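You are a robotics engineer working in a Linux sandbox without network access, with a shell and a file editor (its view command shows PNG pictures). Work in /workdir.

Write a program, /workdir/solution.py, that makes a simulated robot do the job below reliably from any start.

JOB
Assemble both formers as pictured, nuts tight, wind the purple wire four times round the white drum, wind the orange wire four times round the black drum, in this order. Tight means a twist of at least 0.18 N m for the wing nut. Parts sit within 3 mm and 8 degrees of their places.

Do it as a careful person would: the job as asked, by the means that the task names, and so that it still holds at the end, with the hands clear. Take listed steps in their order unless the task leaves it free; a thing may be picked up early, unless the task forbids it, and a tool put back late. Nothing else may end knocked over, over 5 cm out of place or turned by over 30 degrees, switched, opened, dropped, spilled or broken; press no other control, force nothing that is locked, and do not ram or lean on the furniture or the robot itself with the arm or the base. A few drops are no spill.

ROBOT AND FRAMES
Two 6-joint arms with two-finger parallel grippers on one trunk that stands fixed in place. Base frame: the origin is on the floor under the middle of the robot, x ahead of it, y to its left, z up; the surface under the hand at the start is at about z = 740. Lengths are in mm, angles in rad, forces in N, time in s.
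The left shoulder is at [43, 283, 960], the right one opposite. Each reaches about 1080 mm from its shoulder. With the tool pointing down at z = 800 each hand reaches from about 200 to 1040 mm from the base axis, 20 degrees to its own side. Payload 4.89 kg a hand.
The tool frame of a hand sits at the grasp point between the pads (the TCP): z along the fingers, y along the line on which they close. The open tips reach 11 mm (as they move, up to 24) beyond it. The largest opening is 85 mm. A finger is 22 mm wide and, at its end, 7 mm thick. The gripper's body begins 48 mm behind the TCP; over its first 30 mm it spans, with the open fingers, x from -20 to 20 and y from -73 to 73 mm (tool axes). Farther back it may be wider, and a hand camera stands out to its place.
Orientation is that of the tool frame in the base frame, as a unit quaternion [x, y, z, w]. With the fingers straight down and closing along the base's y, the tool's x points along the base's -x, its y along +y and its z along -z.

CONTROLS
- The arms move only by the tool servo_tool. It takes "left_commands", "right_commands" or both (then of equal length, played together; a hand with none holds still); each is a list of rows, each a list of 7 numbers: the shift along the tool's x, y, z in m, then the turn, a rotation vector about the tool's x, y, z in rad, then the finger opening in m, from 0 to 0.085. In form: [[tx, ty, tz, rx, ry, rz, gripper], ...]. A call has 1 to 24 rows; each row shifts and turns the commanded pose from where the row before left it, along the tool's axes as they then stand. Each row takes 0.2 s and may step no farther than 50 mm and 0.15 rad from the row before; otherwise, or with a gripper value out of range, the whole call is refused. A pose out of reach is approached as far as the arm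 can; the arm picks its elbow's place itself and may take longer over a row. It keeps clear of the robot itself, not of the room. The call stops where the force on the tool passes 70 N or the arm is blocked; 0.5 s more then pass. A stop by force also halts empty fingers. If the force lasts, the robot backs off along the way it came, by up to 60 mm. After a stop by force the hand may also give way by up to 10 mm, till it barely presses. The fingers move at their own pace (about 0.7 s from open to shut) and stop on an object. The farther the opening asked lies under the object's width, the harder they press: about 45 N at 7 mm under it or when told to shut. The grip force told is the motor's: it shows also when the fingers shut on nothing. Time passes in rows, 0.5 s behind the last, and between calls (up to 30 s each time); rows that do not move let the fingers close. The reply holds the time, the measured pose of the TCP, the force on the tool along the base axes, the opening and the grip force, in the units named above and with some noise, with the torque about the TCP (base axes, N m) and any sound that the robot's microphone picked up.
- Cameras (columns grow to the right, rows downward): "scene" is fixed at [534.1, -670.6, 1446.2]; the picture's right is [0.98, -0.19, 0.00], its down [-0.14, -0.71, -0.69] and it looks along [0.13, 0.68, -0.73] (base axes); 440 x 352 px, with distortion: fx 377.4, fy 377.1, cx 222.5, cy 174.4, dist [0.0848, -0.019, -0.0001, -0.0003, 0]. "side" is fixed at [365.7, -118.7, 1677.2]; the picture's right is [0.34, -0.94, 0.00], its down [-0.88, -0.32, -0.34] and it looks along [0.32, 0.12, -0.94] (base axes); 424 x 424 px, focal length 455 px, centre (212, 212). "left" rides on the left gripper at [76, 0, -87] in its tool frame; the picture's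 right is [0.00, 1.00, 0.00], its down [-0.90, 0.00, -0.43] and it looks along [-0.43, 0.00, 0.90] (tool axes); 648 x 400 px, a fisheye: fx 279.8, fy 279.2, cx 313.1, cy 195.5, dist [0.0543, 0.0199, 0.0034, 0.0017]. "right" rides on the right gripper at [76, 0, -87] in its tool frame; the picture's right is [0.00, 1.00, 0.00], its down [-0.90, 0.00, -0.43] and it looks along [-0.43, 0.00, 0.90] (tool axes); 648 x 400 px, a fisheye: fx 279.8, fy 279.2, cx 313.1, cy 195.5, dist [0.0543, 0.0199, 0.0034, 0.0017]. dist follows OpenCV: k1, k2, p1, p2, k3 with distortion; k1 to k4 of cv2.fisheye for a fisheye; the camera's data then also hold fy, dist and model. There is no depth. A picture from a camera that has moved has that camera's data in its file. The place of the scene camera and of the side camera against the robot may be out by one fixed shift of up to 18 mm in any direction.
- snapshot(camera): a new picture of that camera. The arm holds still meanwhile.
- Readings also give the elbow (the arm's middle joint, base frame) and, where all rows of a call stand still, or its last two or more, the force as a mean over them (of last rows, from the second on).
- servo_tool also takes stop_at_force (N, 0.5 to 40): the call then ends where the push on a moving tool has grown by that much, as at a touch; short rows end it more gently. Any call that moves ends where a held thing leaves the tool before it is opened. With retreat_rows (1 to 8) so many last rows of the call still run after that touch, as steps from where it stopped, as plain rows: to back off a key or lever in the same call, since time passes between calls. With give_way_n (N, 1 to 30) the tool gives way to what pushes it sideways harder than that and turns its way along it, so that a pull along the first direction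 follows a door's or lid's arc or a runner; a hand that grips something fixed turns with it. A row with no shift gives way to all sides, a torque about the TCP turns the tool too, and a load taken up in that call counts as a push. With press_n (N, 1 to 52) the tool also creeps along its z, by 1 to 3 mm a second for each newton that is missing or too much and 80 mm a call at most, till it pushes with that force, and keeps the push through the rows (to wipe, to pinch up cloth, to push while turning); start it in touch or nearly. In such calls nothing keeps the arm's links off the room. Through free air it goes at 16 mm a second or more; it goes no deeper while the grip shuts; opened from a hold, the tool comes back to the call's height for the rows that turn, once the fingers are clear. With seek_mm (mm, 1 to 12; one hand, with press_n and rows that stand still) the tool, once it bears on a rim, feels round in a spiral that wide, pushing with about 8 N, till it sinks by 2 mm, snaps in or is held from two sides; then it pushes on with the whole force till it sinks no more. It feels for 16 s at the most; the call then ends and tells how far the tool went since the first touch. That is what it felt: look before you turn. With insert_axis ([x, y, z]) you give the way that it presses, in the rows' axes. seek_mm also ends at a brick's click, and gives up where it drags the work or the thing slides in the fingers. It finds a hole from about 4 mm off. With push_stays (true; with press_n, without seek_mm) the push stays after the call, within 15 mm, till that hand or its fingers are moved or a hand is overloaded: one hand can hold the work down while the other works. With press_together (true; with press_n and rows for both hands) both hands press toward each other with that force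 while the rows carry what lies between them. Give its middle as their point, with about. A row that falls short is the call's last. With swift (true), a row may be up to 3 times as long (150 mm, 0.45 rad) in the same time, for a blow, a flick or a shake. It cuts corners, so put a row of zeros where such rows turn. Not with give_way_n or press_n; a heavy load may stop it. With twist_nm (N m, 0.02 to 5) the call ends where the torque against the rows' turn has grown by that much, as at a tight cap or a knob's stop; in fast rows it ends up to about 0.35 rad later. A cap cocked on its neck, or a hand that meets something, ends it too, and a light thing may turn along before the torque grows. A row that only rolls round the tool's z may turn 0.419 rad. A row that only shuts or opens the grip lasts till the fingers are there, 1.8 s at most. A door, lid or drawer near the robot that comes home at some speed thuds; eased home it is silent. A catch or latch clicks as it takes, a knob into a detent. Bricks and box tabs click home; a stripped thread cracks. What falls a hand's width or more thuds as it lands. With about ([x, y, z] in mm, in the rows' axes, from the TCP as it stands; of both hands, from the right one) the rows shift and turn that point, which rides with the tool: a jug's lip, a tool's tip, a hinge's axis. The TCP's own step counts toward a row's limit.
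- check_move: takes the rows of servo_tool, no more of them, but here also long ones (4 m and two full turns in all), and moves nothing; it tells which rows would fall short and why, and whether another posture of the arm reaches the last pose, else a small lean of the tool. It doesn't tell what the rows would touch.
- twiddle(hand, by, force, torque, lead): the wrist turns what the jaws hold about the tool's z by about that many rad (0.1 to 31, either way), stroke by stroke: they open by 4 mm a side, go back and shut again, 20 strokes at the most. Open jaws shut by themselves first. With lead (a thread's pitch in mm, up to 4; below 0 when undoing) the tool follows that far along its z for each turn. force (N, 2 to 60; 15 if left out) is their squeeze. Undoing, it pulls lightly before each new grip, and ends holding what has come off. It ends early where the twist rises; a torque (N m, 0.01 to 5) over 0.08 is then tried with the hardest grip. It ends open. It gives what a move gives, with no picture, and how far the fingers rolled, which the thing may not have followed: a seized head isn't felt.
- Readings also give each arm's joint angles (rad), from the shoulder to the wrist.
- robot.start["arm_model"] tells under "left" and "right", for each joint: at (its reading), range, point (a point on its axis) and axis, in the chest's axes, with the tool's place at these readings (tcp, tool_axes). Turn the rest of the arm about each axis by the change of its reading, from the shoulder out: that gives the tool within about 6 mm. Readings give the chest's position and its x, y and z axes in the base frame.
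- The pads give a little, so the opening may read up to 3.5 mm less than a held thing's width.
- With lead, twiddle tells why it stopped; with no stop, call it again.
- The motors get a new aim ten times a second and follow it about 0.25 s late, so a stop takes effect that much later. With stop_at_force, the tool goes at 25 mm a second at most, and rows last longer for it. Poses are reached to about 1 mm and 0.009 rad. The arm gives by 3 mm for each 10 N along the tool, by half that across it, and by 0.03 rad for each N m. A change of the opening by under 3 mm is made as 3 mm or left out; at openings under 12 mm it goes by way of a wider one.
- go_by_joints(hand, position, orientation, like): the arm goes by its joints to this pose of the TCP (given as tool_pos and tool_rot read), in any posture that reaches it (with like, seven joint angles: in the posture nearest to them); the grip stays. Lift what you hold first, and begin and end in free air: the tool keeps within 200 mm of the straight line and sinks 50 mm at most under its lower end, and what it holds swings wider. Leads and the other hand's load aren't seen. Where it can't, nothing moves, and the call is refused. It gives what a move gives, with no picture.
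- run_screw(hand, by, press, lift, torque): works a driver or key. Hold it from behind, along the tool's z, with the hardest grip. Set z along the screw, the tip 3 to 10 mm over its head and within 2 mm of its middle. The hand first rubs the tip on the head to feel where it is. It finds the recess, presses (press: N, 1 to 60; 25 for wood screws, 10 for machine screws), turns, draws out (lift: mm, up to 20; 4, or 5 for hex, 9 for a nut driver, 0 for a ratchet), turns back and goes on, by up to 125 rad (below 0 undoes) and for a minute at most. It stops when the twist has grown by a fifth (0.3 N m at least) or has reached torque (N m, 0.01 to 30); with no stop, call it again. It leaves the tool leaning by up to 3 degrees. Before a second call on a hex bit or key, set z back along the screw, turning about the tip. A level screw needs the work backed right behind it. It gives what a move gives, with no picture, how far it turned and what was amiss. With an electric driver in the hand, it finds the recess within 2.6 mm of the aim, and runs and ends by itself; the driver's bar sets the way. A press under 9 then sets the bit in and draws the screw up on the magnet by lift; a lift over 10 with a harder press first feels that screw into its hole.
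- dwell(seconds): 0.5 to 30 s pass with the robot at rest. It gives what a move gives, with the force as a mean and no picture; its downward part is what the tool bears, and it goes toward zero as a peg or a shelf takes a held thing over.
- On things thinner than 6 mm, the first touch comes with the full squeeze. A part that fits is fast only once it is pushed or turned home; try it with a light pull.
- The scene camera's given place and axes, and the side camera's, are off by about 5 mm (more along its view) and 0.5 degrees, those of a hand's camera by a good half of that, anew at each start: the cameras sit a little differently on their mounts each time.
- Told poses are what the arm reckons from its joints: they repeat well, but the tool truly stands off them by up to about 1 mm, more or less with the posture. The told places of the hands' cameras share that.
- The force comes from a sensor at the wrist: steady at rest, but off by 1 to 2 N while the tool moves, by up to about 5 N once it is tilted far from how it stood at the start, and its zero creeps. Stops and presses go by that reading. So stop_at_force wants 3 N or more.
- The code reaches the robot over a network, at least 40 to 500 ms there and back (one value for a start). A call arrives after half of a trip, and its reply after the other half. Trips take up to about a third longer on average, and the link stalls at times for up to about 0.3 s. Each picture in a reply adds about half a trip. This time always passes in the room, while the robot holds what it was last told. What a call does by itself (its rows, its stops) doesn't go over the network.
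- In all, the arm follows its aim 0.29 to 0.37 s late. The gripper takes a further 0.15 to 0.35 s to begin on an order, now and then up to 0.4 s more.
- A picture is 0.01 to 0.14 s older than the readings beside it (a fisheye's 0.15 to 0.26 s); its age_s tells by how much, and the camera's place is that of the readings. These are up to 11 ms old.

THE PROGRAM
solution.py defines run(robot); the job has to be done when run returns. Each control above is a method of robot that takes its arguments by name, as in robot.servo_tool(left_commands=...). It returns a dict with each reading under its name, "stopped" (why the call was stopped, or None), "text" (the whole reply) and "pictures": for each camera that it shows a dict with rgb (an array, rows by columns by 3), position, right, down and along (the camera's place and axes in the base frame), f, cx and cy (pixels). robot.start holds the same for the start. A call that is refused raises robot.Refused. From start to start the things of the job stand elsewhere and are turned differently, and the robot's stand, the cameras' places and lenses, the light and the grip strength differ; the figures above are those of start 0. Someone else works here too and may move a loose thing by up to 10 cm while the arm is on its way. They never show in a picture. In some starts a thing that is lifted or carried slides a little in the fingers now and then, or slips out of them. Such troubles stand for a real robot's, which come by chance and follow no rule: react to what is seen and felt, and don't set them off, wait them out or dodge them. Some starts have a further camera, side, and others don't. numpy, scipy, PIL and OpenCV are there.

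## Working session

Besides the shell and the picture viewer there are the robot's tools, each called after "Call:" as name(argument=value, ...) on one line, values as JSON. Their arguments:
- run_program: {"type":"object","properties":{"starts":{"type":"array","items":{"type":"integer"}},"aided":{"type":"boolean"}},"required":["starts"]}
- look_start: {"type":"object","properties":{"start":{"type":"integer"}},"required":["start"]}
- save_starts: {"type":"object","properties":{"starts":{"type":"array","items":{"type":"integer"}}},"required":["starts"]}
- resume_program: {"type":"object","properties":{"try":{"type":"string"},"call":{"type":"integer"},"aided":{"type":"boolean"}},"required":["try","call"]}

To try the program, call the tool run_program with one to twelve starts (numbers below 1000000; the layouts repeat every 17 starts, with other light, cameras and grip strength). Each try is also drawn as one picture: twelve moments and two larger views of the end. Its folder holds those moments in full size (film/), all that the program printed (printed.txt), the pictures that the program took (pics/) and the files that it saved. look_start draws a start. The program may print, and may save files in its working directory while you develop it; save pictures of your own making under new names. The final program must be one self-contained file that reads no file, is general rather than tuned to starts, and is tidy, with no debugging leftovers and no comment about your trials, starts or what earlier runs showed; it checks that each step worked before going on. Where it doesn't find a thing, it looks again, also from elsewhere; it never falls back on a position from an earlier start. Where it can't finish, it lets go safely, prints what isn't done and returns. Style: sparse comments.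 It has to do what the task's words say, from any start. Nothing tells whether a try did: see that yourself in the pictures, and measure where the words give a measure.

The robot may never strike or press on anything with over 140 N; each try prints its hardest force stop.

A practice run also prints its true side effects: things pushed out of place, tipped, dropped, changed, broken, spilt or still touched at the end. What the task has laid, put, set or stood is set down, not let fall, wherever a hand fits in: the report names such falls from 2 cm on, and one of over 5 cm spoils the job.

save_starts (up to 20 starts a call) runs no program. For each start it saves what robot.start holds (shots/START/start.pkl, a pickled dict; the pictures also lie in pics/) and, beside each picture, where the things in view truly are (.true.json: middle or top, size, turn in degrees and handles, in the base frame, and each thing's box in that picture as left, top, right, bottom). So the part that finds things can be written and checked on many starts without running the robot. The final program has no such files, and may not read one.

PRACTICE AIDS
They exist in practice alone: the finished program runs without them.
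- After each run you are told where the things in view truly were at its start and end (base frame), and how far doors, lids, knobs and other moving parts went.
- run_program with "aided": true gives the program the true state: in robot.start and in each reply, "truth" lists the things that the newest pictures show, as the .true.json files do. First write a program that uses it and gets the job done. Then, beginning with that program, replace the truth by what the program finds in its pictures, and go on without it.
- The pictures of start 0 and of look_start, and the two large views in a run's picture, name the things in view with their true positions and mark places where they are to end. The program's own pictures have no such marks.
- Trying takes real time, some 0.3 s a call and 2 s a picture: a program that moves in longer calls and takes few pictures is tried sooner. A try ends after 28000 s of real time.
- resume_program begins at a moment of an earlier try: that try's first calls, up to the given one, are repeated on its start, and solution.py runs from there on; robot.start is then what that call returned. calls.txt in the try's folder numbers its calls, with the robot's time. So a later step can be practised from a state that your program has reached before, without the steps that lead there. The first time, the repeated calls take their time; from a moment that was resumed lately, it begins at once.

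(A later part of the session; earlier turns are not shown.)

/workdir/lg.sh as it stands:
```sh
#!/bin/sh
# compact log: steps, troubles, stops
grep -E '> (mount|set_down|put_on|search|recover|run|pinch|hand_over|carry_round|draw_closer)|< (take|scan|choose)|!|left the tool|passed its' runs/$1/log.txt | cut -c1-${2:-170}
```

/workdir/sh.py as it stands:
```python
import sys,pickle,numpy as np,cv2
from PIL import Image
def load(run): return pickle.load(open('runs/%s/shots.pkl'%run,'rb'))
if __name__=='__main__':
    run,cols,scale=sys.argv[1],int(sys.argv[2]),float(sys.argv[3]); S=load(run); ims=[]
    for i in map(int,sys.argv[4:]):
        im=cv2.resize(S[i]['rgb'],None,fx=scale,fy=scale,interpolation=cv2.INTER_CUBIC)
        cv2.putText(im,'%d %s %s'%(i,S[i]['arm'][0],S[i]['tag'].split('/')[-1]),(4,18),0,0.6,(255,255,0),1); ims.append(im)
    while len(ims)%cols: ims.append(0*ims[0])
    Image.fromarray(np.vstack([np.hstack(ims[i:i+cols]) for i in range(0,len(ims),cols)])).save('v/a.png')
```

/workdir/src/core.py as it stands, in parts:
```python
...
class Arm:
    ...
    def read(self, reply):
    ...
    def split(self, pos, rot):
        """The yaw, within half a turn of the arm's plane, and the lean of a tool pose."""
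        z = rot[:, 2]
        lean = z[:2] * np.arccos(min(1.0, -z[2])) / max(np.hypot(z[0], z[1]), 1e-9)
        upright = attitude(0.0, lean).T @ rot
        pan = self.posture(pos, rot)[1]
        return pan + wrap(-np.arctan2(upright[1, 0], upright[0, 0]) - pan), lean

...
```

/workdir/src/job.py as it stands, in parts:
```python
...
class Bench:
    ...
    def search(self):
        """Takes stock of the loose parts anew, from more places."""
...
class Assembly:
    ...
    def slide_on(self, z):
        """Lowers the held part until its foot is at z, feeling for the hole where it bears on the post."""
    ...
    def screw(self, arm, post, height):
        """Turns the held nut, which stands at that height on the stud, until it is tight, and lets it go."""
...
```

```bash
cd /workdir; python sh.py 042_start48 4 0.62 1 3 4 5 6 7 8 9 10 11; sed -n '/> take_over/,/> carry_round/p' runs/042_start48/log.txt | cut -c1-120; sed -n '/> wind_to(3.08/,$p' runs/042_start48/log.txt | grep -E '#' | cut -c1-150 | awk 'NR%2==0 || NR>36'
```

```text
 903.7     > take_over()
 907.1          #38 r servo11  -> [ 573.7 -369.2  920.1] gap 30.0 F [-0.3  0.2  2. ] tz -0.03  
 908.8          #39 r servo4  -> [ 614.8 -266.9  849. ] gap 30.0 F [0.3 0.1 1.9] tz 0.05  
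 910.0          #40 r servo2  -> [ 636.4 -214.2  843.8] gap 30.0 F [-0.6 -0.2  1.7] tz -0.04  
 911.7          #41 r servo1  -> [ 636.4 -213.8  843.7] gap 0.0 F [-0.8  0.5  1.6] tz 0.02  
 912.9          #42 r dwell  -> [ 636.4 -213.8  843.7] gap 0.0 F [-1.2  0.6  1.3] tz -0.03  
 913.9          #43 r servo1  -> [ 635.5 -216.2  843.2] gap 0.0 F [0.5 5.6 1.7] tz -0.03  
 915.1          #44 r dwell  -> [ 635.5 -216.2  843.1] gap 0.0 F [0.9 5.6 2. ] tz 0.00  
 917.6          #45 l servo1  -> [ 650.6 -178.3  863.3] gap 24.8 F [ 1.2  0.4 -0.9] tz 0.00  
 918.9          #46 l servo2  -> [ 651.9 -175.4  942. ] gap 24.8 F [-0.4  0.3 -0.7] tz 0.00  
 919.9          #47 l servo1  -> [ 650.8 -178.2  943.4] gap 24.8 F [ 0.   0.2 -1. ] tz 0.00  
 924.2          #48 l servo16  -> [ 428.1  429.3 1021.1] gap 24.8 F [ 1.2 -0.2 -0.6] tz 0.00  
 924.2   > carry_round()
 966.0          #68 r servo4  -> [ 778.7 -147.4  803.4] gap 0.0 F [-1.  -2.3  0.1] tz 0.02  
 969.3          #70 r servo4  -> [ 848.4 -154.6  804.7] gap 0.0 F [-2.6 -0.4  0. ] tz 0.01  
 972.6          #72 r servo4  -> [ 893.1 -210.1  805.6] gap 0.0 F [-3.5  1.   0.1] tz 0.00  
 976.0          #74 r servo4  -> [ 884.3 -278.4  805.7] gap 0.0 F [-3.3  3.1 -0.1] tz -0.01  
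 979.3          #76 r servo4  -> [ 830.3 -322.1  807.3] gap 0.0 F [-0.2  5.5  0.1] tz -0.04  
 982.6          #78 r servo4  -> [ 761.5 -315.8  807.6] gap 0.0 F [2.1 2.3 0.9] tz -0.02  
 985.9          #80 r servo4  -> [ 716.9 -261.   808.4] gap 0.0 F [ 2.2 -0.3  0.6] tz -0.01  
 989.1          #82 r servo4  -> [ 724.5 -191.8  809.5] gap 0.0 F [ 1.1 -2.   0.7] tz 0.00  
 992.3          #85 r servo4  -> [ 747.6 -163.8  810. ] gap 0.0 F [-0.1 -1.5  1. ] tz 0.01  
 995.6          #87 r servo4  -> [ 815.  -144.4  810.6] gap 0.0 F [-1.7 -1.6  1.3] tz 0.00  
 999.0          #89 r servo4  -> [ 876.3 -178.   811.1] gap 0.0 F [-3.3 -0.3  0.8] tz 0.01  
1002.2          #91 r servo4  -> [ 895.8 -244.6  812.4] gap 0.0 F [-3.5  2.7  0.8] tz -0.02  
1005.6          #93 r servo4  -> [ 861.7 -306.1  812.9] gap 0.0 F [-1.6  3.4  1.4] tz -0.01  
1008.9          #95 r servo4  -> [ 795.7 -325.6  814.3] gap 0.0 F [0.2 2.8 0.4] tz 0.00  
1012.2          #97 r servo4  -> [ 734.1 -292.4  813.6] gap 0.0 F [2.5 1.8 0.6] tz -0.01  
1015.5          #99 r servo4  -> [ 714.8 -225.8  815.3] gap 0.0 F [ 1.8 -1.1  0.8] tz -0.01  
1018.8          #101 r servo4  -> [ 750.5 -167.9  815.9] gap 0.0 F [ 0.2 -2.7  0.9] tz -0.01  
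1022.0          #103 r servo4  -> [ 813.8 -153.8  817.3] gap 0.0 F [-2.3 -1.5  0.9] tz -0.01  
1023.7          #104 r servo4  -> [ 843.2 -165.9  818.3] gap 0.0 F [-2.8 -1.1  0.7] tz -0.02  
1025.3          #105 r servo4  -> [ 864.4 -187.8  817.9] gap 0.0 F [-4.2  0.   0.1] tz -0.01  
1027.0          #106 r servo4  -> [ 870.9 -199.2  817.9] gap 0.0 F [-2.8  0.   0.6] tz -0.01  
1028.2          #107 r dwell  -> [ 870.9 -199.3  818. ] gap 0.0 F [-2.5  0.1  0.8] tz 0.00  
1029.5          #109 r servo1  -> [ 871.  -199.4  792.2] gap 0.0 F [-4.1  0.1  2.3] tz 0.01  
1031.0          #110 r servo1  -> [ 871.3 -199.4  792.1] gap 14.0 F [-1.4  0.6  1.2] tz 0.01  
1032.0          #111 r servo1  -> [ 871.3 -199.4  792.1] gap 14.0 F [-1.2  0.6  0.9] tz 0.01  
1037.6          #112 r servo24 {'stop_at_force': 4.0} -> [ 871.1 -199.2  909.5] gap 14.0 F [-1.1  0.5  0.7] tz -0.01  
1038.9          #113 r servo2 {'stop_at_force': 4.0} -> [ 871.1 -199.3  919. ] gap 14.0 F [-1.1  0.7  0. ] tz -0.01  
1040.1          #114 r dwell  -> [ 871.2 -199.3  918.8] gap 14.0 F [-0.8  0.7 -0.3] tz 0.00  
1045.5          #116 r servo21  -> [ 746.7 -239.1  898.6] gap 84.8 F [-0.2  1.5  2.6] tz -0.11  
1046.6          #117 r dwell  -> [ 746.8 -239.2  898.6] gap 84.8 F [-0.3  1.6  2.7] tz -0.11  
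1048.6          #119 r servo4  -> [ 829.7 -232.3  907.6] gap 85.2 F [-1.9  0.8  0.5] tz 0.01  
1049.7          #120 r dwell  -> [ 829.7 -232.6  907.4] gap 84.8 F [-1.9  0.7  0.6] tz 0.00  
1053.1          #122 r servo11  -> [ 430.8 -430.5 1020.8] gap 84.8 F [-1.   0.5  0.3] tz 0.00  
```

View /workdir/v/a.png

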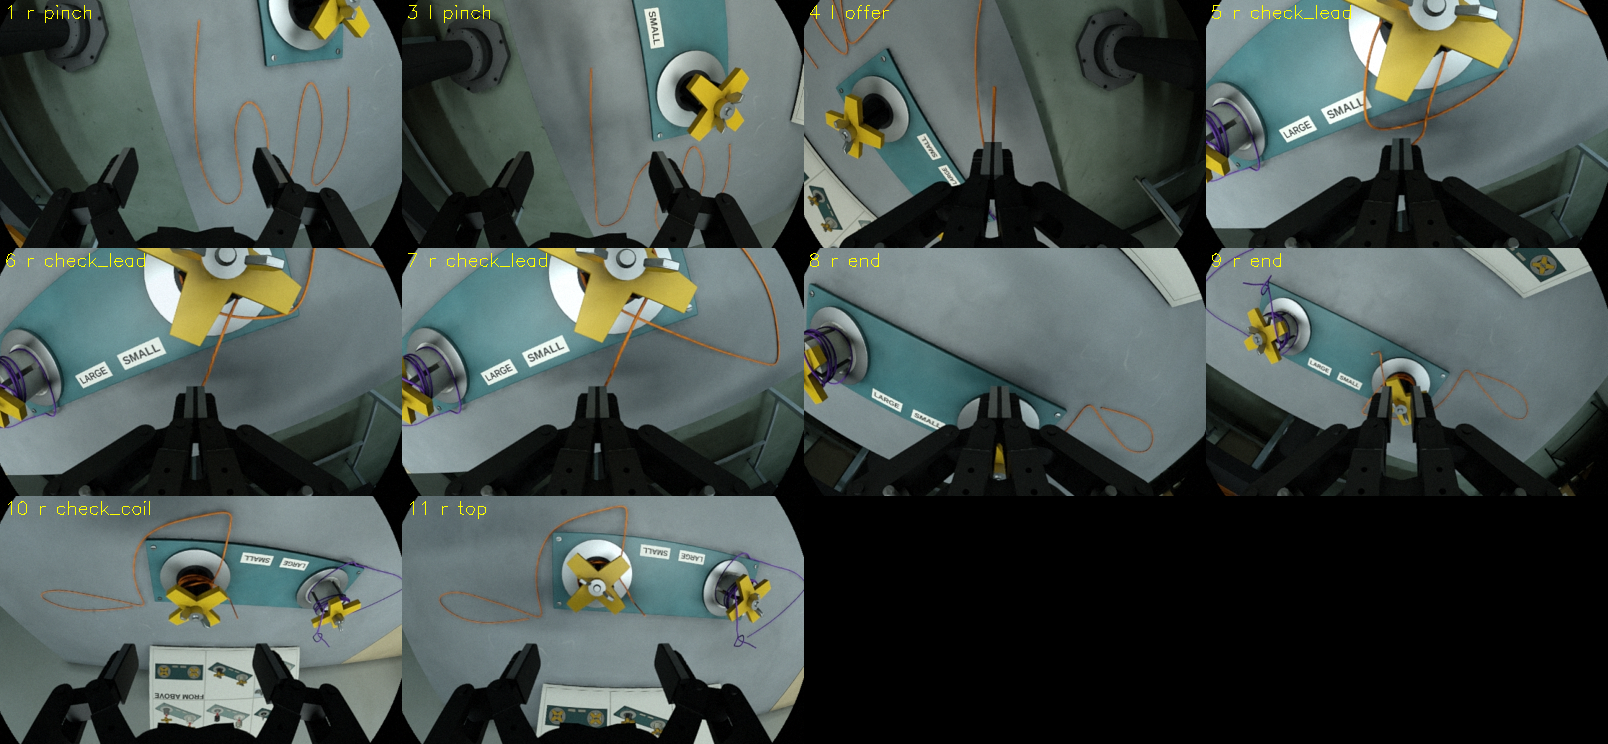

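```bash
cd /workdir && n=$(grep -n 'not found on the stud' runs/040_start37/log.txt | head -1 | cut -d: -f1); sed -n "$((n-34)),$((n+75))p" runs/040_start37/log.txt | cut -c1-165
```

```text
 240.1        picture 29
              fit nut from [704.25  84.9  829.33   1.36   0.     0.  ] by [ 0.34 -0.13  0.   -0.05  0.    0.  ] share 0.72
              fit nut from [678.25  50.9  829.33   0.73   0.     0.  ] by [-0.06 -0.32  0.    0.1   0.    0.  ] share 0.26
              fit nut from [712.25  41.9  829.33   0.03   0.     0.  ] by [-0.53  0.87  0.   -0.13  0.    0.  ] share 0.24
              fit nut from [677.25  31.9  829.33   1.71   0.     0.  ] by [-0.65 -1.14  0.    0.01  0.    0.  ] share 0.21
              fit nut from [703.25  84.9  829.33   1.31   0.     0.  ] by [ 1.59  1.   -1.04  0.    0.   -0.04] share 0.80
              fit nut from [704.59  84.76 829.33   1.31   0.     0.  ] by [ 0.25  1.13 -1.04  0.    0.   -0.04] share 0.80
 240.1       < look_in_hand = view
 241.6          #136 l servo1  -> [703.   85.4 858.3] gap 18.0 F [-0.7 -0.3 -0.5] tz 0.00  
 241.6     < over_post = [703.67  85.17 739.46]
 241.6     > slide_on(814.46)
 243.1          #137 l servo5 {'stop_at_force': 5.0} -> [703.1  85.6 845.4] gap 18.0 F [-0.5  1.1 -0.1] tz -0.02 stopped in row 5 (left hand): the force on the tool 
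 243.1     < slide_on = True
 243.1     > screw(left, [703.67  85.17 739.46], 75.00)
 243.1       > start_thread(left)
 248.6          #138 l servo24 {'about': [np.float64(-2.005144282375207), 0, 0]} -> [704.3  88.6 848.9] gap 18.0 F [-0.1 -0.1  6.5] tz 0.01  
 249.8          #139 l servo2 {'stop_at_force': 6.0} -> [704.3  88.4 850.5] gap 18.0 F [-0.1 -0.3 -0.2] tz -0.02  
 250.9          #140 l servo2 {'stop_at_force': 4.0} -> [704.6  88.5 849.1] gap 18.0 F [-0.3  0.2  0.8] tz -0.01 stopped in row 2 (left hand): the force on the tool 
 250.9       < start_thread = [[703.7   87.1  847.15], False]
 250.9       > regrip(left, [703.7   87.1  847.15], 814.46, 1.31)
 253.8          #141 l servo9  -> [704.4  88.6 849.1] gap 49.9 F [-0.3 -0.6  0.1] tz -0.01  
 254.7          #142 l servo1  -> [703.4  87.5 843.2] gap 49.9 F [0.2 0.9 0.5] tz 0.00  
 260.4          #143 l servo1  -> [699.1  88.2 843.5] gap 17.7 F [-15.2   5.    3.2] tz -0.03  
 260.4       < regrip = 0.00
 260.4       > start_thread(left)
 266.1          #144 l servo24 {'about': [np.float64(-0.14227022084728969), 0, 0]} -> [709.   87.  846.6] gap 14.3 F [12.9 -1.3  8.6] tz 0.04  
 267.2          #145 l servo2 {'stop_at_force': 6.0} -> [708.2  86.8 849.3] gap 13.9 F [10.6 -0.7  4.7] tz 0.03  
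 268.6          #146 l servo3 {'stop_at_force': 4.0} -> [709.7  86.7 848.4] gap 12.7 F [ 2.  -0.8  1.2] tz 0.01 stopped in row 3 (left hand): the force on the tool c
 268.6       < start_thread = [[704.05  87.6  845.05], False]
 268.6       > regrip(left, [704.05  87.6  845.05], 814.46, 1.31)
 271.7          #147 l servo9  -> [708.2  86.9 847.2] gap 49.6 F [-0.5 -0.1  0.2] tz 0.01  
 272.6          #148 l servo1  -> [704.   87.7 843.2] gap 49.6 F [0.  0.1 0.6] tz 0.00  
 274.1          #149 l servo1  -> [709.5  86.4 847.6] gap 13.9 F [14.9 -4.6  4.9] tz 0.05  
 276.5          #150 l servo1  -> [710.5  86.1 848.3] gap 49.9 F [-0.5  0.1 -0.1] tz 0.00  
 276.5       ! regrip: Trouble('the nut was not found on the stud')
 276.5       > let_go(50.00)
 277.4          #151 l servo1  -> [710.5  86.1 848.3] gap 49.9 F [-0.3  0.   0. ] tz 0.00  
 278.5          #152 l servo2  -> [705.7  86.9 884.1] gap 49.9 F [-0.4  0.2  0.1] tz -0.01  
 278.5     ! screw: Trouble('the nut was not found on the stud')
 278.5   ! put_on: Trouble('the nut was not found on the stud')
 278.5   > recover(large)
 279.5          #153 l dwell  -> [705.7  87.  884. ] gap 49.9 F [-0.2  0.   0. ] tz -0.01  
 280.7          #154 l servo2  -> [705.6  87.  888.7] gap 49.9 F [-0.6  0.1  0.1] tz -0.02  
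 281.7          #155 l dwell  -> [705.6  87.  888.6] gap 49.9 F [-0.2  0.1  0.3] tz -0.02  
 281.7   > on_post(left, nut, large)
 282.6          #156 l servo1  -> [703.8  85.1 888.9] gap 49.9 F [-0.2  0.1  0.2] tz -0.01  
 283.7          #157 l dwell  -> [703.8  85.2 888.9] gap 49.9 F [-0.2  0.5  0.4] tz 0.00  
 283.7        picture 30
              fit nut from [703.56  85.21 807.46   3.07   0.     0.  ] by [-1.48  0.06 -0.3   0.05  0.    0.  ] share 0.25
              fit nut from [703.56  85.21 814.46   2.86   0.     0.  ] by [ 0.5   0.22  3.59 -0.14  0.    0.  ] share 0.28
 286.4          #159 l servo9  -> [703.7  85.1 889.1] gap 49.9 F [ 0.   0.  -0.1] tz -0.01  
 287.5          #160 l dwell  -> [703.7  85.1 889.1] gap 49.9 F [-0.1  0.  -0.2] tz -0.01  
 287.5        picture 31
              fit nut from [703.56  85.21 807.46   2.23   0.     0.  ] by [ 0.1   0.62 -1.05  0.05  0.    0.  ] share 0.25
              fit nut from [703.56  85.21 814.46   2.09   0.     0.  ] by [ 0.18 -1.08 -0.57  0.02  0.    0.  ] share 0.18
 287.5   > fetch(nut, large)
 287.5     > choose(nut, large)
 287.5     < choose = nut[791.77 -52.56 739.04   1.56]
 287.5     > take(nut[791.77 -52.56 739.04   1.56], large)
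 287.5       > best_grasp(nut[791.77 -52.56 739.04   1.56], large, [left, right])
 287.5       < best_grasp = G(left [791.77 -52.56 766.04] yaw -1.58 lean [0. 0.] open 25 direct True)
 291.2          #162 l servo13  -> [791.4 -52.7 889.1] gap 84.9 F [ 0.2 -0.1  0.2] tz 0.01  
 291.2       > look_closely(left, nut[791.77 -52.56 739.04   1.56])
 292.2          #163 l dwell  -> [791.5 -52.5 889.2] gap 84.9 F [-0.1  0.   0.3] tz 0.01  
 292.2        picture 32
 292.2         > scan([view], [791.77 -52.56 739.04   1.56   0.     0.  ], [135, 135], 0.62)
 292.2         < scan = [nut[791.64 -52.35 739.04   1.57]]
 292.2       < look_closely = True
 292.2       > best_grasp(nut[791.64 -52.35 739.04   1.57], large, [left])
 292.2       < best_grasp = G(left [791.64 -52.35 766.04] yaw -1.57 lean [0. 0.] open 25 direct True)
 294.7          #165 l servo1  -> [791.4 -52.6 889. ] gap 25.1 F [ 0.   0.3 -0.2] tz 0.00  
 300.3          #166 l servo22 {'stop_at_force': 5} -> [791.3 -52.5 765. ] gap 25.1 F [-0.2 -0.6  0.3] tz 0.02  
 302.5          #167 l servo1  -> [791.2 -52.5 764.9] gap 18.0 F [-0.2 -0.4  0.3] tz 0.00  
 302.5     < take = G(left [791.64 -52.35 766.04] yaw -1.57 lean [0. 0.] open 25 direct True)
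 302.5   > put_on(large)
 302.5     > best_stand([[703.56  85.21 807.46]], arr(24,)0.0012629471636579274, 32, 1.57)
 302.5     < best_stand = [[703.56  85.21 807.46], 4.45]
 302.5     > over_post(large, 4.45)
 302.5       > carry([704.02  85.25 855.32], 1.31, [ 0. -0.])
 306.0          #168 l servo23  -> [739.8  29.8 848.5] gap 11.2 F [ 0.  -0.2 -0.3] tz 0.00 stopped in row 15 (left hand): the held thing left the tool; the comma 
 306.0       ! carry: Trouble('what the left hand held slipped out')
 306.0     ! over_post: Trouble('what the left hand held slipped out')
 306.0   ! put_on: Trouble('what the left hand held slipped out')
 306.0   > recover(large)
 307.0          #169 l dwell  -> [739.9  29.7 848.7] gap 11.2 F [-0.2 -0.3 -0.3] tz 0.00  
 308.2          #170 l servo2  -> [740.1  29.6 889. ] gap 11.2 F [ 0.1 -0.2  0.2] tz -0.02  
 309.2          #171 l dwell  -> [740.   29.6 889.1] gap 11.2 F [0.  0.1 0.2] tz -0.02  
 309.2   > fetch(nut, large)
 309.2     > choose(nut, large)
 309.2       > search()
 310.9          #172 l servo5  -> [ 837.6  115.6 1004.4] gap 85.2 F [ 0.2  0.4 -0.2] tz -0.02  
 312.0          #173 l dwell  -> [ 837.5  115.5 1004.5] gap 85.2 F [0.1 0.1 0. ] tz -0.02  
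 312.0        picture 33
 314.0          #175 l servo6  -> [ 628.7   85.7 1005.4] gap 85.2 F [-0.2  0.2 -0.1] tz -0.01  
 315.0          #176 l dwell  -> [ 628.5   85.  1005. ] gap 85.2 F [ 0.2  0.2 -0.1] tz -0.01  
 315.0        picture 34
 316.9          #178 l servo5  -> [ 628.1  275.3 1005. ] gap 85.2 F [-0.2  0.2  0.1] tz -0.01  
 317.9          #179 l dwell  -> [ 628.1  275.  1004.9] gap 85.2 F [0.  0.1 0.2] tz 0.00  
 317.9        picture 35
 319.9          #181 l servo6  -> [ 838.2  274.8 1004.1] gap 85.2 F [-0.4 -0.5  0.1] tz 0.00  
 321.0          #182 l dwell  -> [ 838.  275. 1004.] gap 85.2 F [-0.9 -0.4  0.1] tz -0.01  
 321.0        picture 36
 323.4          #184 l servo8  -> [717.2 -31.3 947.1] gap 85.2 F [-0.4 -0.1 -0.1] tz 0.01  
 324.4          #185 l dwell  -> [717.2 -31.3 947. ] gap 85.2 F [-0.4  0.1  0. ] tz 0.01  
 324.4        picture 37
 328.1          #187 l servo14  -> [ 431.   430.2 1016.9] gap 85.2 F [ 0.1 -0.4 -0.1] tz -0.01  
 331.2          #188 r servo12  -> [ 837.2 -165.8 1005.4] gap 85.2 F [0.1 0.  0.3] tz 0.00  
 332.2          #189 r dwell  -> [ 837.3 -166.3 1005.1] gap 85.2 F [0.  0.1 0.7] tz 0.00  
 332.2        picture 38
 334.2          #191 r servo6  -> [ 627.  -135.9 1005.5] gap 85.2 F [ 0.7 -0.6 -0.4] tz 0.01  
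```

```bash
cd /workdir && ./lg.sh 040_start37 150 | sed -n '18,60p'; ./lg.sh 040_start35 150 | head -34; n=$(grep -n 'not gripped well' runs/040_start35/log.txt | head -1 | cut -d: -f1); sed -n "$((n-14)),$((n))p" runs/040_start35/log.txt | cut -c1-165
```

```text
 185.8     < choose = star[ 831.79 -202.07  739.04   -0.02]
 193.4         < scan = [star[ 831.37 -202.32  739.04   -0.02]]
 203.3     < take = G(right [ 831.37 -202.32  761.34] yaw -0.02 lean [0. 0.] open 68 direct True)
 203.3   > put_on(small)
 218.1 > mount(nut, large)
 218.1     < choose = nut[594.24 -23.16 739.04   1.05]
 225.6         < scan = [nut[594.78 -22.21 739.04   1.04]]
 235.7     < take = G(left [594.78 -22.21 766.04] yaw 1.04 lean [0. 0.] open 32 direct True)
 235.7   > put_on(large)
 276.5       ! regrip: Trouble('the nut was not found on the stud')
 278.5     ! screw: Trouble('the nut was not found on the stud')
 278.5   ! put_on: Trouble('the nut was not found on the stud')
 278.5   > recover(large)
 287.5     < choose = nut[791.77 -52.56 739.04   1.56]
 292.2         < scan = [nut[791.64 -52.35 739.04   1.57]]
 302.5     < take = G(left [791.64 -52.35 766.04] yaw -1.57 lean [0. 0.] open 25 direct True)
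 302.5   > put_on(large)
 306.0          #168 l servo23  -> [739.8  29.8 848.5] gap 11.2 F [ 0.  -0.2 -0.3] tz 0.00 stopped in row 15 (left hand): the held thing left the tool
 306.0       ! carry: Trouble('what the left hand held slipped out')
 306.0     ! over_post: Trouble('what the left hand held slipped out')
 306.0   ! put_on: Trouble('what the left hand held slipped out')
 306.0   > recover(large)
 309.2       > search()
 344.7         < scan = [nut[748.06  15.83 747.04   2.42], toppled nut[727.01  84.61 807.85   6.03]]
 344.7     < choose = toppled nut[727.01  84.61 807.85   6.03]
 380.3         < scan = [nut[747.71  15.69 747.04   2.42]]
 380.3     ! take: Trouble('the toppled nut is not where it was')
 380.3   ! fetch: Trouble('the toppled nut is not where it was')
 380.3   > recover(large)
 389.5     < choose = nut[747.71  15.69 747.04   2.42]
 398.0         < scan = [nut[748.65  16.27 747.04   2.42]]
 407.4     < take = G(left [748.65  16.27 774.04] yaw -0.72 lean [0. 0.] open 32 direct True)
 407.4   > put_on(large)
 570.0 > mount(nut, small)
 570.0       > search()
 605.7         < scan = [nut[819.38 142.58 739.04   1.01]]
 605.7     < choose = nut[819.38 142.58 739.04   1.01]
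 623.8         < scan = [nut[819.6  142.79 739.04   1.02]]
 633.7     < take = G(left [819.6  142.79 766.04] yaw 1.02 lean [0. 0.] open 32 direct True)
 633.7   > put_on(small)
 779.3 > run()
 783.1   > hand_over(arr(718, 3)[573.53  85.03 740.04])
 783.1     > pinch(right, arr(718, 3)[573.53  85.03 740.04])
  78.9   < scan = [white drum[ 788.37 -123.    739.81    0.21], black drum[620.85 -19.01 739.81   0.19], star[803.34  98.03 739.81   0.09], star[ 859.
  78.9 > mount(white drum, large)
  78.9     < choose = white drum[ 788.37 -123.    739.81    0.21]
  99.0         < scan = [white drum[ 788.59 -122.78  739.81    0.21], nut[778.85   9.67 739.81   2.46]]
 110.7     < take = G(left [ 788.59 -122.78  782.81] yaw 0.21 lean [0. 0.] open 72 direct True)
 110.7   > put_on(large)
 112.7          #59 l servo10  -> [747.9 -47.6 844.5] gap 48.0 F [-0.2 -0.1  0.2] tz 0.01 stopped in row 6 (left hand): the held thing left the tool; 
 112.7       ! carry: Trouble('what the left hand held slipped out')
 112.7     ! over_post: Trouble('what the left hand held slipped out')
 112.7   ! put_on: Trouble('what the left hand held slipped out')
 112.7   > recover(large)
 116.2       > search()
 158.8         < scan = [toppled white drum[ 883.75 -172.34  739.86    0.95], black drum[620.93 -18.97 739.81   0.19], star[803.37  98.24 739.81   0.0
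 158.8     < choose = toppled white drum[ 883.75 -172.34  739.86    0.95]
 192.4         < scan = []
 204.5     < take = G(right [ 877.04 -182.3   775.95] yaw 0.94 lean [0.37 0.51] open 60 direct False)
 204.5     > set_down(left)
 216.8     < choose = white drum[702.71 -75.17 747.81   3.14]
 226.3         < scan = [white drum[696.52 -73.94 747.81   0.51], black drum[621.28 -18.92 739.81   0.19], nut[ 584.76 -128.28  739.81    1.56], nut[7
 238.1     < take = G(left [696.52 -73.94 790.81] yaw -1.06 lean [0. 0.] open 72 direct True)
 238.1   > put_on(large)
 271.3 > mount(black drum, small)
 271.3     < choose = black drum[621.28 -18.92 739.81   0.19]
 282.3         < scan = [black drum[620.78 -19.56 739.81   0.19], nut[ 583.93 -129.24  739.81    1.56]]
 294.4     ! take: Trouble('the black drum was not gripped well')
 294.4   ! fetch: Trouble('the black drum was not gripped well')
 294.4   > recover(small)
 298.7     < choose = black drum[620.78 -19.56 739.81   0.19]
 305.4         < scan = [black drum[571.74 -32.43 739.81   0.18], nut[ 583.85 -128.67  739.81    1.56]]
 313.1         < scan = [black drum[572.03 -32.55 739.81   0.18], nut[ 583.84 -129.21  739.81    1.56]]
 324.7     < take = G(right [572.03 -32.55 783.81] yaw 0.18 lean [0. 0.] open 60 direct True)
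 324.7   > put_on(small)
 354.3 > mount(star, large)
 354.3     < choose = star[803.37  98.24 739.81   0.09]
 277.1          #129 l servo12  -> [ 430.   430.  1019.5] gap 85.1 F [0.  0.1 0.2] tz -0.01  
 281.2          #130 r servo12  -> [620.3 -19.2 888.3] gap 84.7 F [ 1.1  0.6 -0.3] tz 0.01  
 281.2       > look_closely(right, black drum[621.28 -18.92 739.81   0.19])
 282.3          #131 r dwell  -> [620.3 -19.2 888.3] gap 84.7 F [0.8 0.3 0. ] tz 0.01  
 282.3        picture 31
 282.3         > scan([view], [621.28 -18.92 739.81   0.19   0.     0.  ], [135, 135], 0.62)
 282.3         < scan = [black drum[620.78 -19.56 739.81   0.19], nut[ 583.93 -129.24  739.81    1.56]]
 282.3       < look_closely = True
 282.3       > best_grasp(black drum[620.78 -19.56 739.81   0.19], small, [right])
 282.3       < best_grasp = G(right [620.78 -19.56 783.81] yaw 0.19 lean [0. 0.] open 60 direct True)
 286.4          #133 r servo1  -> [621.2 -20.1 890.2] gap 60.1 F [1.2 0.7 0. ] tz 0.00  
 291.4          #134 r servo19 {'stop_at_force': 5} -> [620.6 -19.8 784.1] gap 60.1 F [ 0.5  0.3 -0.4] tz 0.01  
 293.0          #135 r servo1  -> [620.6 -19.9 784. ] gap 36.1 F [ 0.3  0.2 -0.4] tz 0.01  
 294.4          #136 r servo1  -> [620.6 -19.9 784. ] gap 60.1 F [ 0.5  0.3 -0.4] tz 0.01  
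 294.4     ! take: Trouble('the black drum was not gripped well')
```

```bash
cd /workdir && cat > t32.py <<'E'
import re,glob,sys,numpy as np
def pos(l): return np.array(re.search(r'-> \[([^\]]*)\]',l).group(1).split(),float)
def F(l): return np.array(re.search(r'F \[([^\]]*)\]',l).group(1).split(),float)
for f in sorted(glob.glob('runs/%s_*/log.txt'%(sys.argv[1] if sys.argv[1:] else '0[34][04-7]'))):
    L=open(f).read().split('\n')
    for i,l in enumerate(L):
        if '> screw(' not in l: continue
        t=max((j for j in range(i) if '< take' in L[j]),default=None)
        if t is None or not any('slide_on' in x for x in L[i-2:i]): continue
        zt=pos(L[t-1])[2]; g=float(re.search(r'G\(\w+ \[([^\]]*)\]',L[t]).group(1).split()[2])-27
        post=np.array(re.search(r'\[([^\]]*)\]',l).group(1).split(),float)
        s=max(j for j in range(i) if '#' in L[j]); p=pos(L[s]); seek=sum('seek' in x for x in L[t:i])
        fit=[x for x in L[t:i] if 'fit nut' in x][-1]; by=re.search(r'by (\[[^\]]*\]) share (\S+)',fit)
        a=L[i+2]; ab=float(re.search(r'float64\(([^)]*)\)',a).group(1)); q=pos(a)
        n=[x.strip()[-6:-1] for x in L[i:i+45] if '< start_thread' in x]
        print(f[5:-8],'foot %.1f'%(p[2]-(zt-g)-post[2]),'seek',seek,'F',F(L[s])[:2],'about %.1f'%ab,'moved',(q-p).round(1),'F',F(a),n,re.sub(' +',' ',by.group(1)),by.group(2))
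E
python t32.py | cut -c1-200
```

```text
034_start18 foot -40.6 seek 1 F [ 0.2 -0.1] about -0.1 moved [-0.3  0.  -0.7] F [-1.4  0.3  3.5] [' True'] [ 0.11 -1.1 1.53 0.02 -0.03 -0.01] 0.73
034_start18 foot -48.1 seek 0 F [-0.3 -0.1] about -0.5 moved [-0.3  2.3 -0.7] F [-2.6  4.3  3.9] [' True'] [ 0.34 -0.83 0. 0. 0. 0. ] 0.77
034_start20 foot -47.7 seek 0 F [1.1 3.2] about -0.9 moved [-0.2 -0.6 -0.7] F [-0.9 -4.5  4.3] [' True'] [ 0.29 1.09 -0.85 0. -0. -0.05] 0.84
034_start20 foot -47.4 seek 1 F [-0.7  0.5] about -1.7 moved [-0.3  1.7 -0.9] F [ 0.7 -2.9  4.7] [' True'] [-0.46 1.59 -1.42 0. 0.01 -0.05] 0.91
034_start22 foot -39.1 seek 1 F [ 0.5 -0.2] about -2.1 moved [ 1.7  2.1 -0.6] F [ 1.7 -5.7  2.5] [' True'] [ 0.16 0.91 -0.44 -0. 0. -0.05] 0.92
034_start22 foot -46.8 seek 1 F [0.5 0.4] about -1.4 moved [ 0.  -1.1 -0.7] F [ 0.1 -8.5  4. ] [' True'] [-0.33 1.35 -1.18 0.01 -0.01 -0.05] 0.84
034_start24 foot -48.5 seek 0 F [1.2 0. ] about -0.9 moved [ 0.   0.4 -0.6] F [-0.1 -2.   4.3] [' True'] [-0.23 -0.17 0. 0. 0. 0. ] 0.67
034_start25 foot -47.8 seek 0 F [-0.1  0.8] about -1.3 moved [-0.6 -0.4 -0.7] F [-4.2 -4.2  4. ] [' True'] [ 0.27 0.79 -0.27 0. -0.01 -0.05] 0.80
034_start25 foot -39.1 seek 0 F [ 0.  -0.2] about -1.2 moved [-0.9  1.7 -0.8] F [-3.4 -4.9  3.8] [' True'] [ 0.23 -0.65 0. -0. 0. 0. ] 0.74
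034_start26 foot -49.6 seek 0 F [-0.9  0.7] about -0.9 moved [ 0.   0.8 -0.7] F [-1.2 -1.9  3.3] [' True'] [-0.31 -0.29 0. 0.01 0. 0. ] 0.74
034_start26 foot -48.0 seek 1 F [-1.4  0.3] about -1.8 moved [-0.7  1.9 -2.1] F [-2.9 -3.9  4.8] [' True'] [-0.47 2.1 -2.18 0. -0. -0.05] 0.91
034_start27 foot -46.7 seek 1 F [-0.4 -0.3] about -2.6 moved [ 0.4  1.1 -1. ] F [ -2.3 -10.3   3.7] [' True'] [ 0.28 1.12 -0.74 -0. -0.01 0.05] 0.86
034_start28 foot -48.3 seek 1 F [ 0.7 -0.5] about -3.0 moved [ 0.1  2.1 -0.8] F [ -3.  -11.    3.5] [' True'] [ 0.51 1.39 -1.08 -0. -0.01 -0.06] 0.86
034_start28 foot -37.9 seek 1 F [1.2 0.7] about -2.5 moved [-0.1  0.7 -0.9] F [  1.1 -10.4   4.7] [' True'] [-0.42 1.8 -1.73 0. -0. -0.05] 0.86
034_start29 foot -47.2 seek 0 F [-0.1  0.5] about -1.2 moved [-1.6 -0.9 -0.7] F [-2.6 -4.1  2.4] [' True'] [ 0.44 0.42 0.03 -0. 0.02 0.05] 0.83
034_start29 foot -47.9 seek 0 F [0.3 0.3] about -0.6 moved [ 0.1  0.  -0.5] F [ 0.  -2.8  3.8] [' True'] [ 0.42 -0.96 0. -0. 0. 0. ] 0.72
034_start30 foot -41.4 seek 1 F [0.  0.6] about 0.7 moved [-0.4 -2.2 -0.8] F [-0.9 -0.9  4.3] [' True'] [ 0.56 1.08 -0.95 -0. 0.02 0.05] 0.77
034_start30 foot -48.6 seek 0 F [1.  0.5] about -1.6 moved [ 0.1  0.1 -0.7] F [ 3.4 -5.8  4.5] [' True'] [-0.47 1.53 -1.45 -0. 0. -0.05] 0.88
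034_start31 foot -47.5 seek 1 F [0.  0.4] about -2.1 moved [ 0.3  2.5 -0.7] F [-3.4 -1.9  4.4] [' True'] [ 0.43 0.85 -0.39 -0. -0.01 -0.05] 0.78
034_start31 foot -46.6 seek 0 F [0.3 0.6] about -1.0 moved [-0.2  0.  -0.7] F [ 0.5 -3.3  5.2] [' True'] [ 0.14 0.98 -0.66 -0. -0.01 -0.04] 0.85
034_start32 foot -41.4 seek 1 F [-0.8  0.9] about -1.6 moved [ 0.1  1.5 -1.1] F [-1.9 -2.6  6.1] ['False', ' True'] [ 0.35 1.53 -1.32 -0. -0. 0.05] 0.80
034_start32 foot -47.4 seek 0 F [-0.2  0.7] about -1.7 moved [-1.  -0.1 -0.8] F [ 1.1 -7.8  3.4] [' True'] [-0.12 1.12 -0.9 0. -0.01 -0.04] 0.86
036_start18 foot -39.3 seek 1 F [-0.9  0.4] about -0.8 moved [ 0.7  0.4 -1.1] F [-0.3 -1.6  5.4] ['False', ' True'] [ 0.24 1.41 -1.09 0. -0.01 0.05] 0.95
036_start18 foot -48.0 seek 0 F [-0.2 -0.5] about 1.7 moved [ 1.8 -4.8 -0.9] F [ 0.2 -4.1  2.7] [' True'] [-0.36 0.68 -0.25 0. -0.01 0.04] 0.81
036_start20 foot -40.6 seek 1 F [ 0.  -0.1] about -0.9 moved [-0.7 -0.1 -0.9] F [-3.9 -4.4  5.1] [' True'] [ 0.72 1.39 -1.25 -0. -0.02 -0.05] 0.76
036_start20 foot -49.9 seek 1 F [-0.7  0.3] about -0.8 moved [ 1.3 -1.8 -1. ] F [ 0.8 -8.5  6.6] [' True'] [-0.23 1.25 -1.14 0. 0. -0.04] 0.89
036_start24 foot -47.4 seek 0 F [0.9 0.5] about -1.2 moved [ 1.1  1.9 -0.6] F [1.7 0.6 5.5] [' True'] [-0.29 -0.5 0. 0. 0. 0. ] 0.63
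037_start23 foot 75.4 seek 1 F [ 0.  -0.6] about -0.7 moved [-0.4 -2.6 -0.6] F [ 0.3 -9.6  4.1] [' True'] [ 0.53 1.34 -1.18 -0. -0.01 -0.05] 0.79
037_start27 foot 74.9 seek 1 F [ 0.  -0.3] about -1.2 moved [-1.1 -1.6 -0.7] F [ -3.8 -10.    4.7] [' True'] [ 0.27 0.58 -0.15 0. 0.01 0.04] 0.80
037_start27 foot 75.6 seek 0 F [ 0.4 -0.8] about -0.1 moved [ 0.2 -0.8 -0.7] F [-1.4 -5.8  6.1] [' True'] [ 0.48 -1.08 0. -0. 0. 0. ] 0.77
040_start35 foot 76.0 seek 0 F [ 0.1 -0.2] about -1.0 moved [ 0.4  1.2 -0.4] F [-0.7  0.7  5.1] [' True'] [ 0. -0.49 0. 0. 0. 0. ] 0.73
040_start35 foot 71.9 seek 1 F [0.5 1.1] about -1.4 moved [ 0.8 -0.3 -1.8] F [ 5.  -7.4  1.6] [' True'] [-0.5 1.25 -1.07 0. 0.01 -0.05] 0.95
040_start37 foot 78.5 seek 0 F [-0.5  1.1] about -2.0 moved [1.2 3.  3.5] F [-0.1 -0.1  6.5] ['False', 'False'] [ 0.25 1.13 -1.04 0. 0. -0.04] 0.80
040_start37 foot 73.8 seek 1 F [0.3 0.3] about -1.2 moved [ 0.1  0.3 -0.6] F [-2.4 -4.1  4.1] [' True'] [-0.13 -0.55 0. 0. 0. 0. ] 0.83
040_start37 foot 75.0 seek 0 F [-0.1  0.1] about -0.8 moved [-1.1 -0.7 -0.7] F [-1.7 -3.7  3.4] [' True'] [-0.32 -0.76 0. 0. 0. 0. ] 0.57
040_start39 foot 74.6 seek 1 F [-0.3 -0.2] about -2.7 moved [ 0.1 -0.1 -1.5] F [ -4.5 -14.1   4.5] [' True'] [ 0.63 2.26 -2.53 0.02 -0.01 -0.06] 0.71
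040_start39 foot 75.3 seek 0 F [ 0.1 -0.2] about -0.5 moved [ 0.6 -0.8 -0.6] F [-0.4 -5.6  4.4] [' True'] [ 0.12 -0.45 0. -0. 0. 0. ] 0.86
040_start48 foot 75.0 seek 1 F [0.  0.9] about -1.0 moved [ 0.2 -1.8 -0.8] F [ 0.6 -7.7  2.1] [' True'] [ 0.47 -0.03 0.65 -0. -0.03 -0.05] 0.66
040_start48 foot 75.4 seek 0 F [-0.6  0.4] about -0.7 moved [-0.3  0.5 -0.7] F [-5.4 -2.   4.6] [' True'] [-0.06 -0.91 0. -0. 0. 0. ] 0.88
```

```bash
cd /workdir && cat > t33.py <<'E'
import re,glob,sys,numpy as np,collections
np.set_printoptions(precision=2,suppress=True,linewidth=200)
R=collections.defaultdict(list)
for f in sorted(glob.glob('runs/%s_*/log.txt'%(sys.argv[1] if sys.argv[1:] else '0[34][04-7]'))):
    L=open(f).read().split('\n')
    for i,l in enumerate(L):
        if '> slide_on(' not in l: continue
        a=max(j for j in range(i) if '> look_in_hand' in L[j]); b=next(j for j in range(i,len(L)) if 'slide_on' in L[j] and j>i)
        fits=[re.search(r'fit (.*) from \[([^\]]*)\] by \[([^\]]*)\] share (\S+)',x) for x in L[a:i] if ' fit ' in x]
        P=[(m.group(1),np.array(m.group(2).split(),float),np.array(m.group(3).split(),float),float(m.group(4))) for m in fits]
        free=[p for p in P if np.any(p[2][[2,4,5]]!=0)]
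        if not free: continue
        exp=free[0][1]; best=max(free,key=lambda p:p[3]); d=best[1]+best[2]-exp
        R[best[0]].append((f[5:-8],np.hypot(*d[:2]),d[2],np.hypot(*d[4:]),d[3],best[3],sum('seek' in x for x in L[i:b])))
for k,v in R.items():
    A=np.array([x[1:] for x in v]); print(k,len(v),'xy,z,tilt,yaw,share,seek: median',np.median(A,0),'p90',np.percentile(np.abs(A),90,0),'seek rate %.2f'%(A[:,5]>0).mean())
    for x in v:
        if x[1]>2.4 or abs(x[2])>2.4 or x[3]>0.065 or (k!='nut' and x[6]): print('    ',x[0],np.array(x[1:]))
E
python t33.py
```

```text
white drum 24 xy,z,tilt,yaw,share,seek: median [0.85 0.64 0.01 0.   0.72 0.  ] p90 [1.66 1.53 0.02 0.01 0.84 0.7 ] seek rate 0.12
     034_start18 [0.13 1.53 0.01 0.   0.69 1.  ]
     034_start20 [1.23 1.57 0.01 0.01 0.85 1.  ]
     040_start35 [ 0.67  0.33  0.   -0.01  0.77  1.  ]
black drum 21 xy,z,tilt,yaw,share,seek: median [ 1.17 -0.78  0.01  0.    0.79  0.  ] p90 [1.95 2.05 0.02 0.01 0.9  1.  ] seek rate 0.14
     034_start22 [ 2.81 -2.09  0.03 -0.02  0.71  1.  ]
     034_start28 [ 0.33 -4.38  0.    0.01  0.73  0.  ]
     037_start29 [ 1.17 -0.84  0.01  0.    0.64  1.  ]
     040_start35 [ 1.95 -2.05  0.01  0.    0.74  1.  ]
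star 42 xy,z,tilt,yaw,share,seek: median [1.19 1.35 0.01 0.   0.92 0.5 ] p90 [2.09 2.45 0.01 0.01 0.95 1.  ] seek rate 0.50
     034_start18 [ 1.04 -0.11  0.    0.    0.87  1.  ]
     034_start20 [0.82 1.66 0.   0.   0.91 1.  ]
     034_start24 [2.74 1.97 0.   0.   0.91 1.  ]
     034_start25 [ 2.05 -1.63  0.02  0.    0.94  1.  ]
     034_start25 [ 2.24  1.66  0.01 -0.01  0.92  1.  ]
     034_start26 [1.68 2.12 0.01 0.   0.9  1.  ]
     034_start27 [ 0.67 -3.32  0.    0.    0.94  1.  ]
     034_start27 [1.81 2.02 0.01 0.   0.9  1.  ]
     034_start28 [ 2.33 -3.39  0.01  0.    0.93  1.  ]
     034_start29 [1.32 1.01 0.01 0.   0.91 1.  ]
     034_start31 [1.98 0.94 0.01 0.   0.88 1.  ]
     034_start32 [2.04 0.61 0.01 0.   0.94 1.  ]
     034_start32 [1.15 1.73 0.01 0.   0.91 1.  ]
     036_start18 [ 1.88 -2.21  0.01  0.    0.89  1.  ]
     036_start18 [ 1.04 -2.54  0.01  0.    0.91  0.  ]
     036_start20 [0.35 2.08 0.   0.   0.87 1.  ]
     036_start24 [2.86 2.63 0.04 0.   0.9  1.  ]
     037_start23 [0.52 1.48 0.01 0.   0.92 1.  ]
     037_start29 [0.82 1.92 0.   0.   0.85 1.  ]
     040_start35 [1.63 2.07 0.   0.   0.95 1.  ]
     040_start37 [ 0.63 -2.48  0.01  0.    0.94  1.  ]
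     040_start48 [1.8  1.62 0.01 0.   0.91 1.  ]
nut 42 xy,z,tilt,yaw,share,seek: median [ 1.76 -0.78  0.05  0.    0.81  0.  ] p90 [2.46 1.49 0.05 0.01 0.92 1.  ] seek rate 0.48
     034_start25 [ 2.49 -0.2   0.05  0.01  0.81  0.  ]
     034_start26 [2.51 0.09 0.04 0.   0.77 0.  ]
     034_start27 [ 2.77 -0.56  0.05 -0.12  0.86  1.  ]
     034_start28 [ 2.58 -1.66  0.05  0.01  0.86  1.  ]
     040_start39 [ 2.58 -2.51  0.06  0.01  0.72  1.  ]
```

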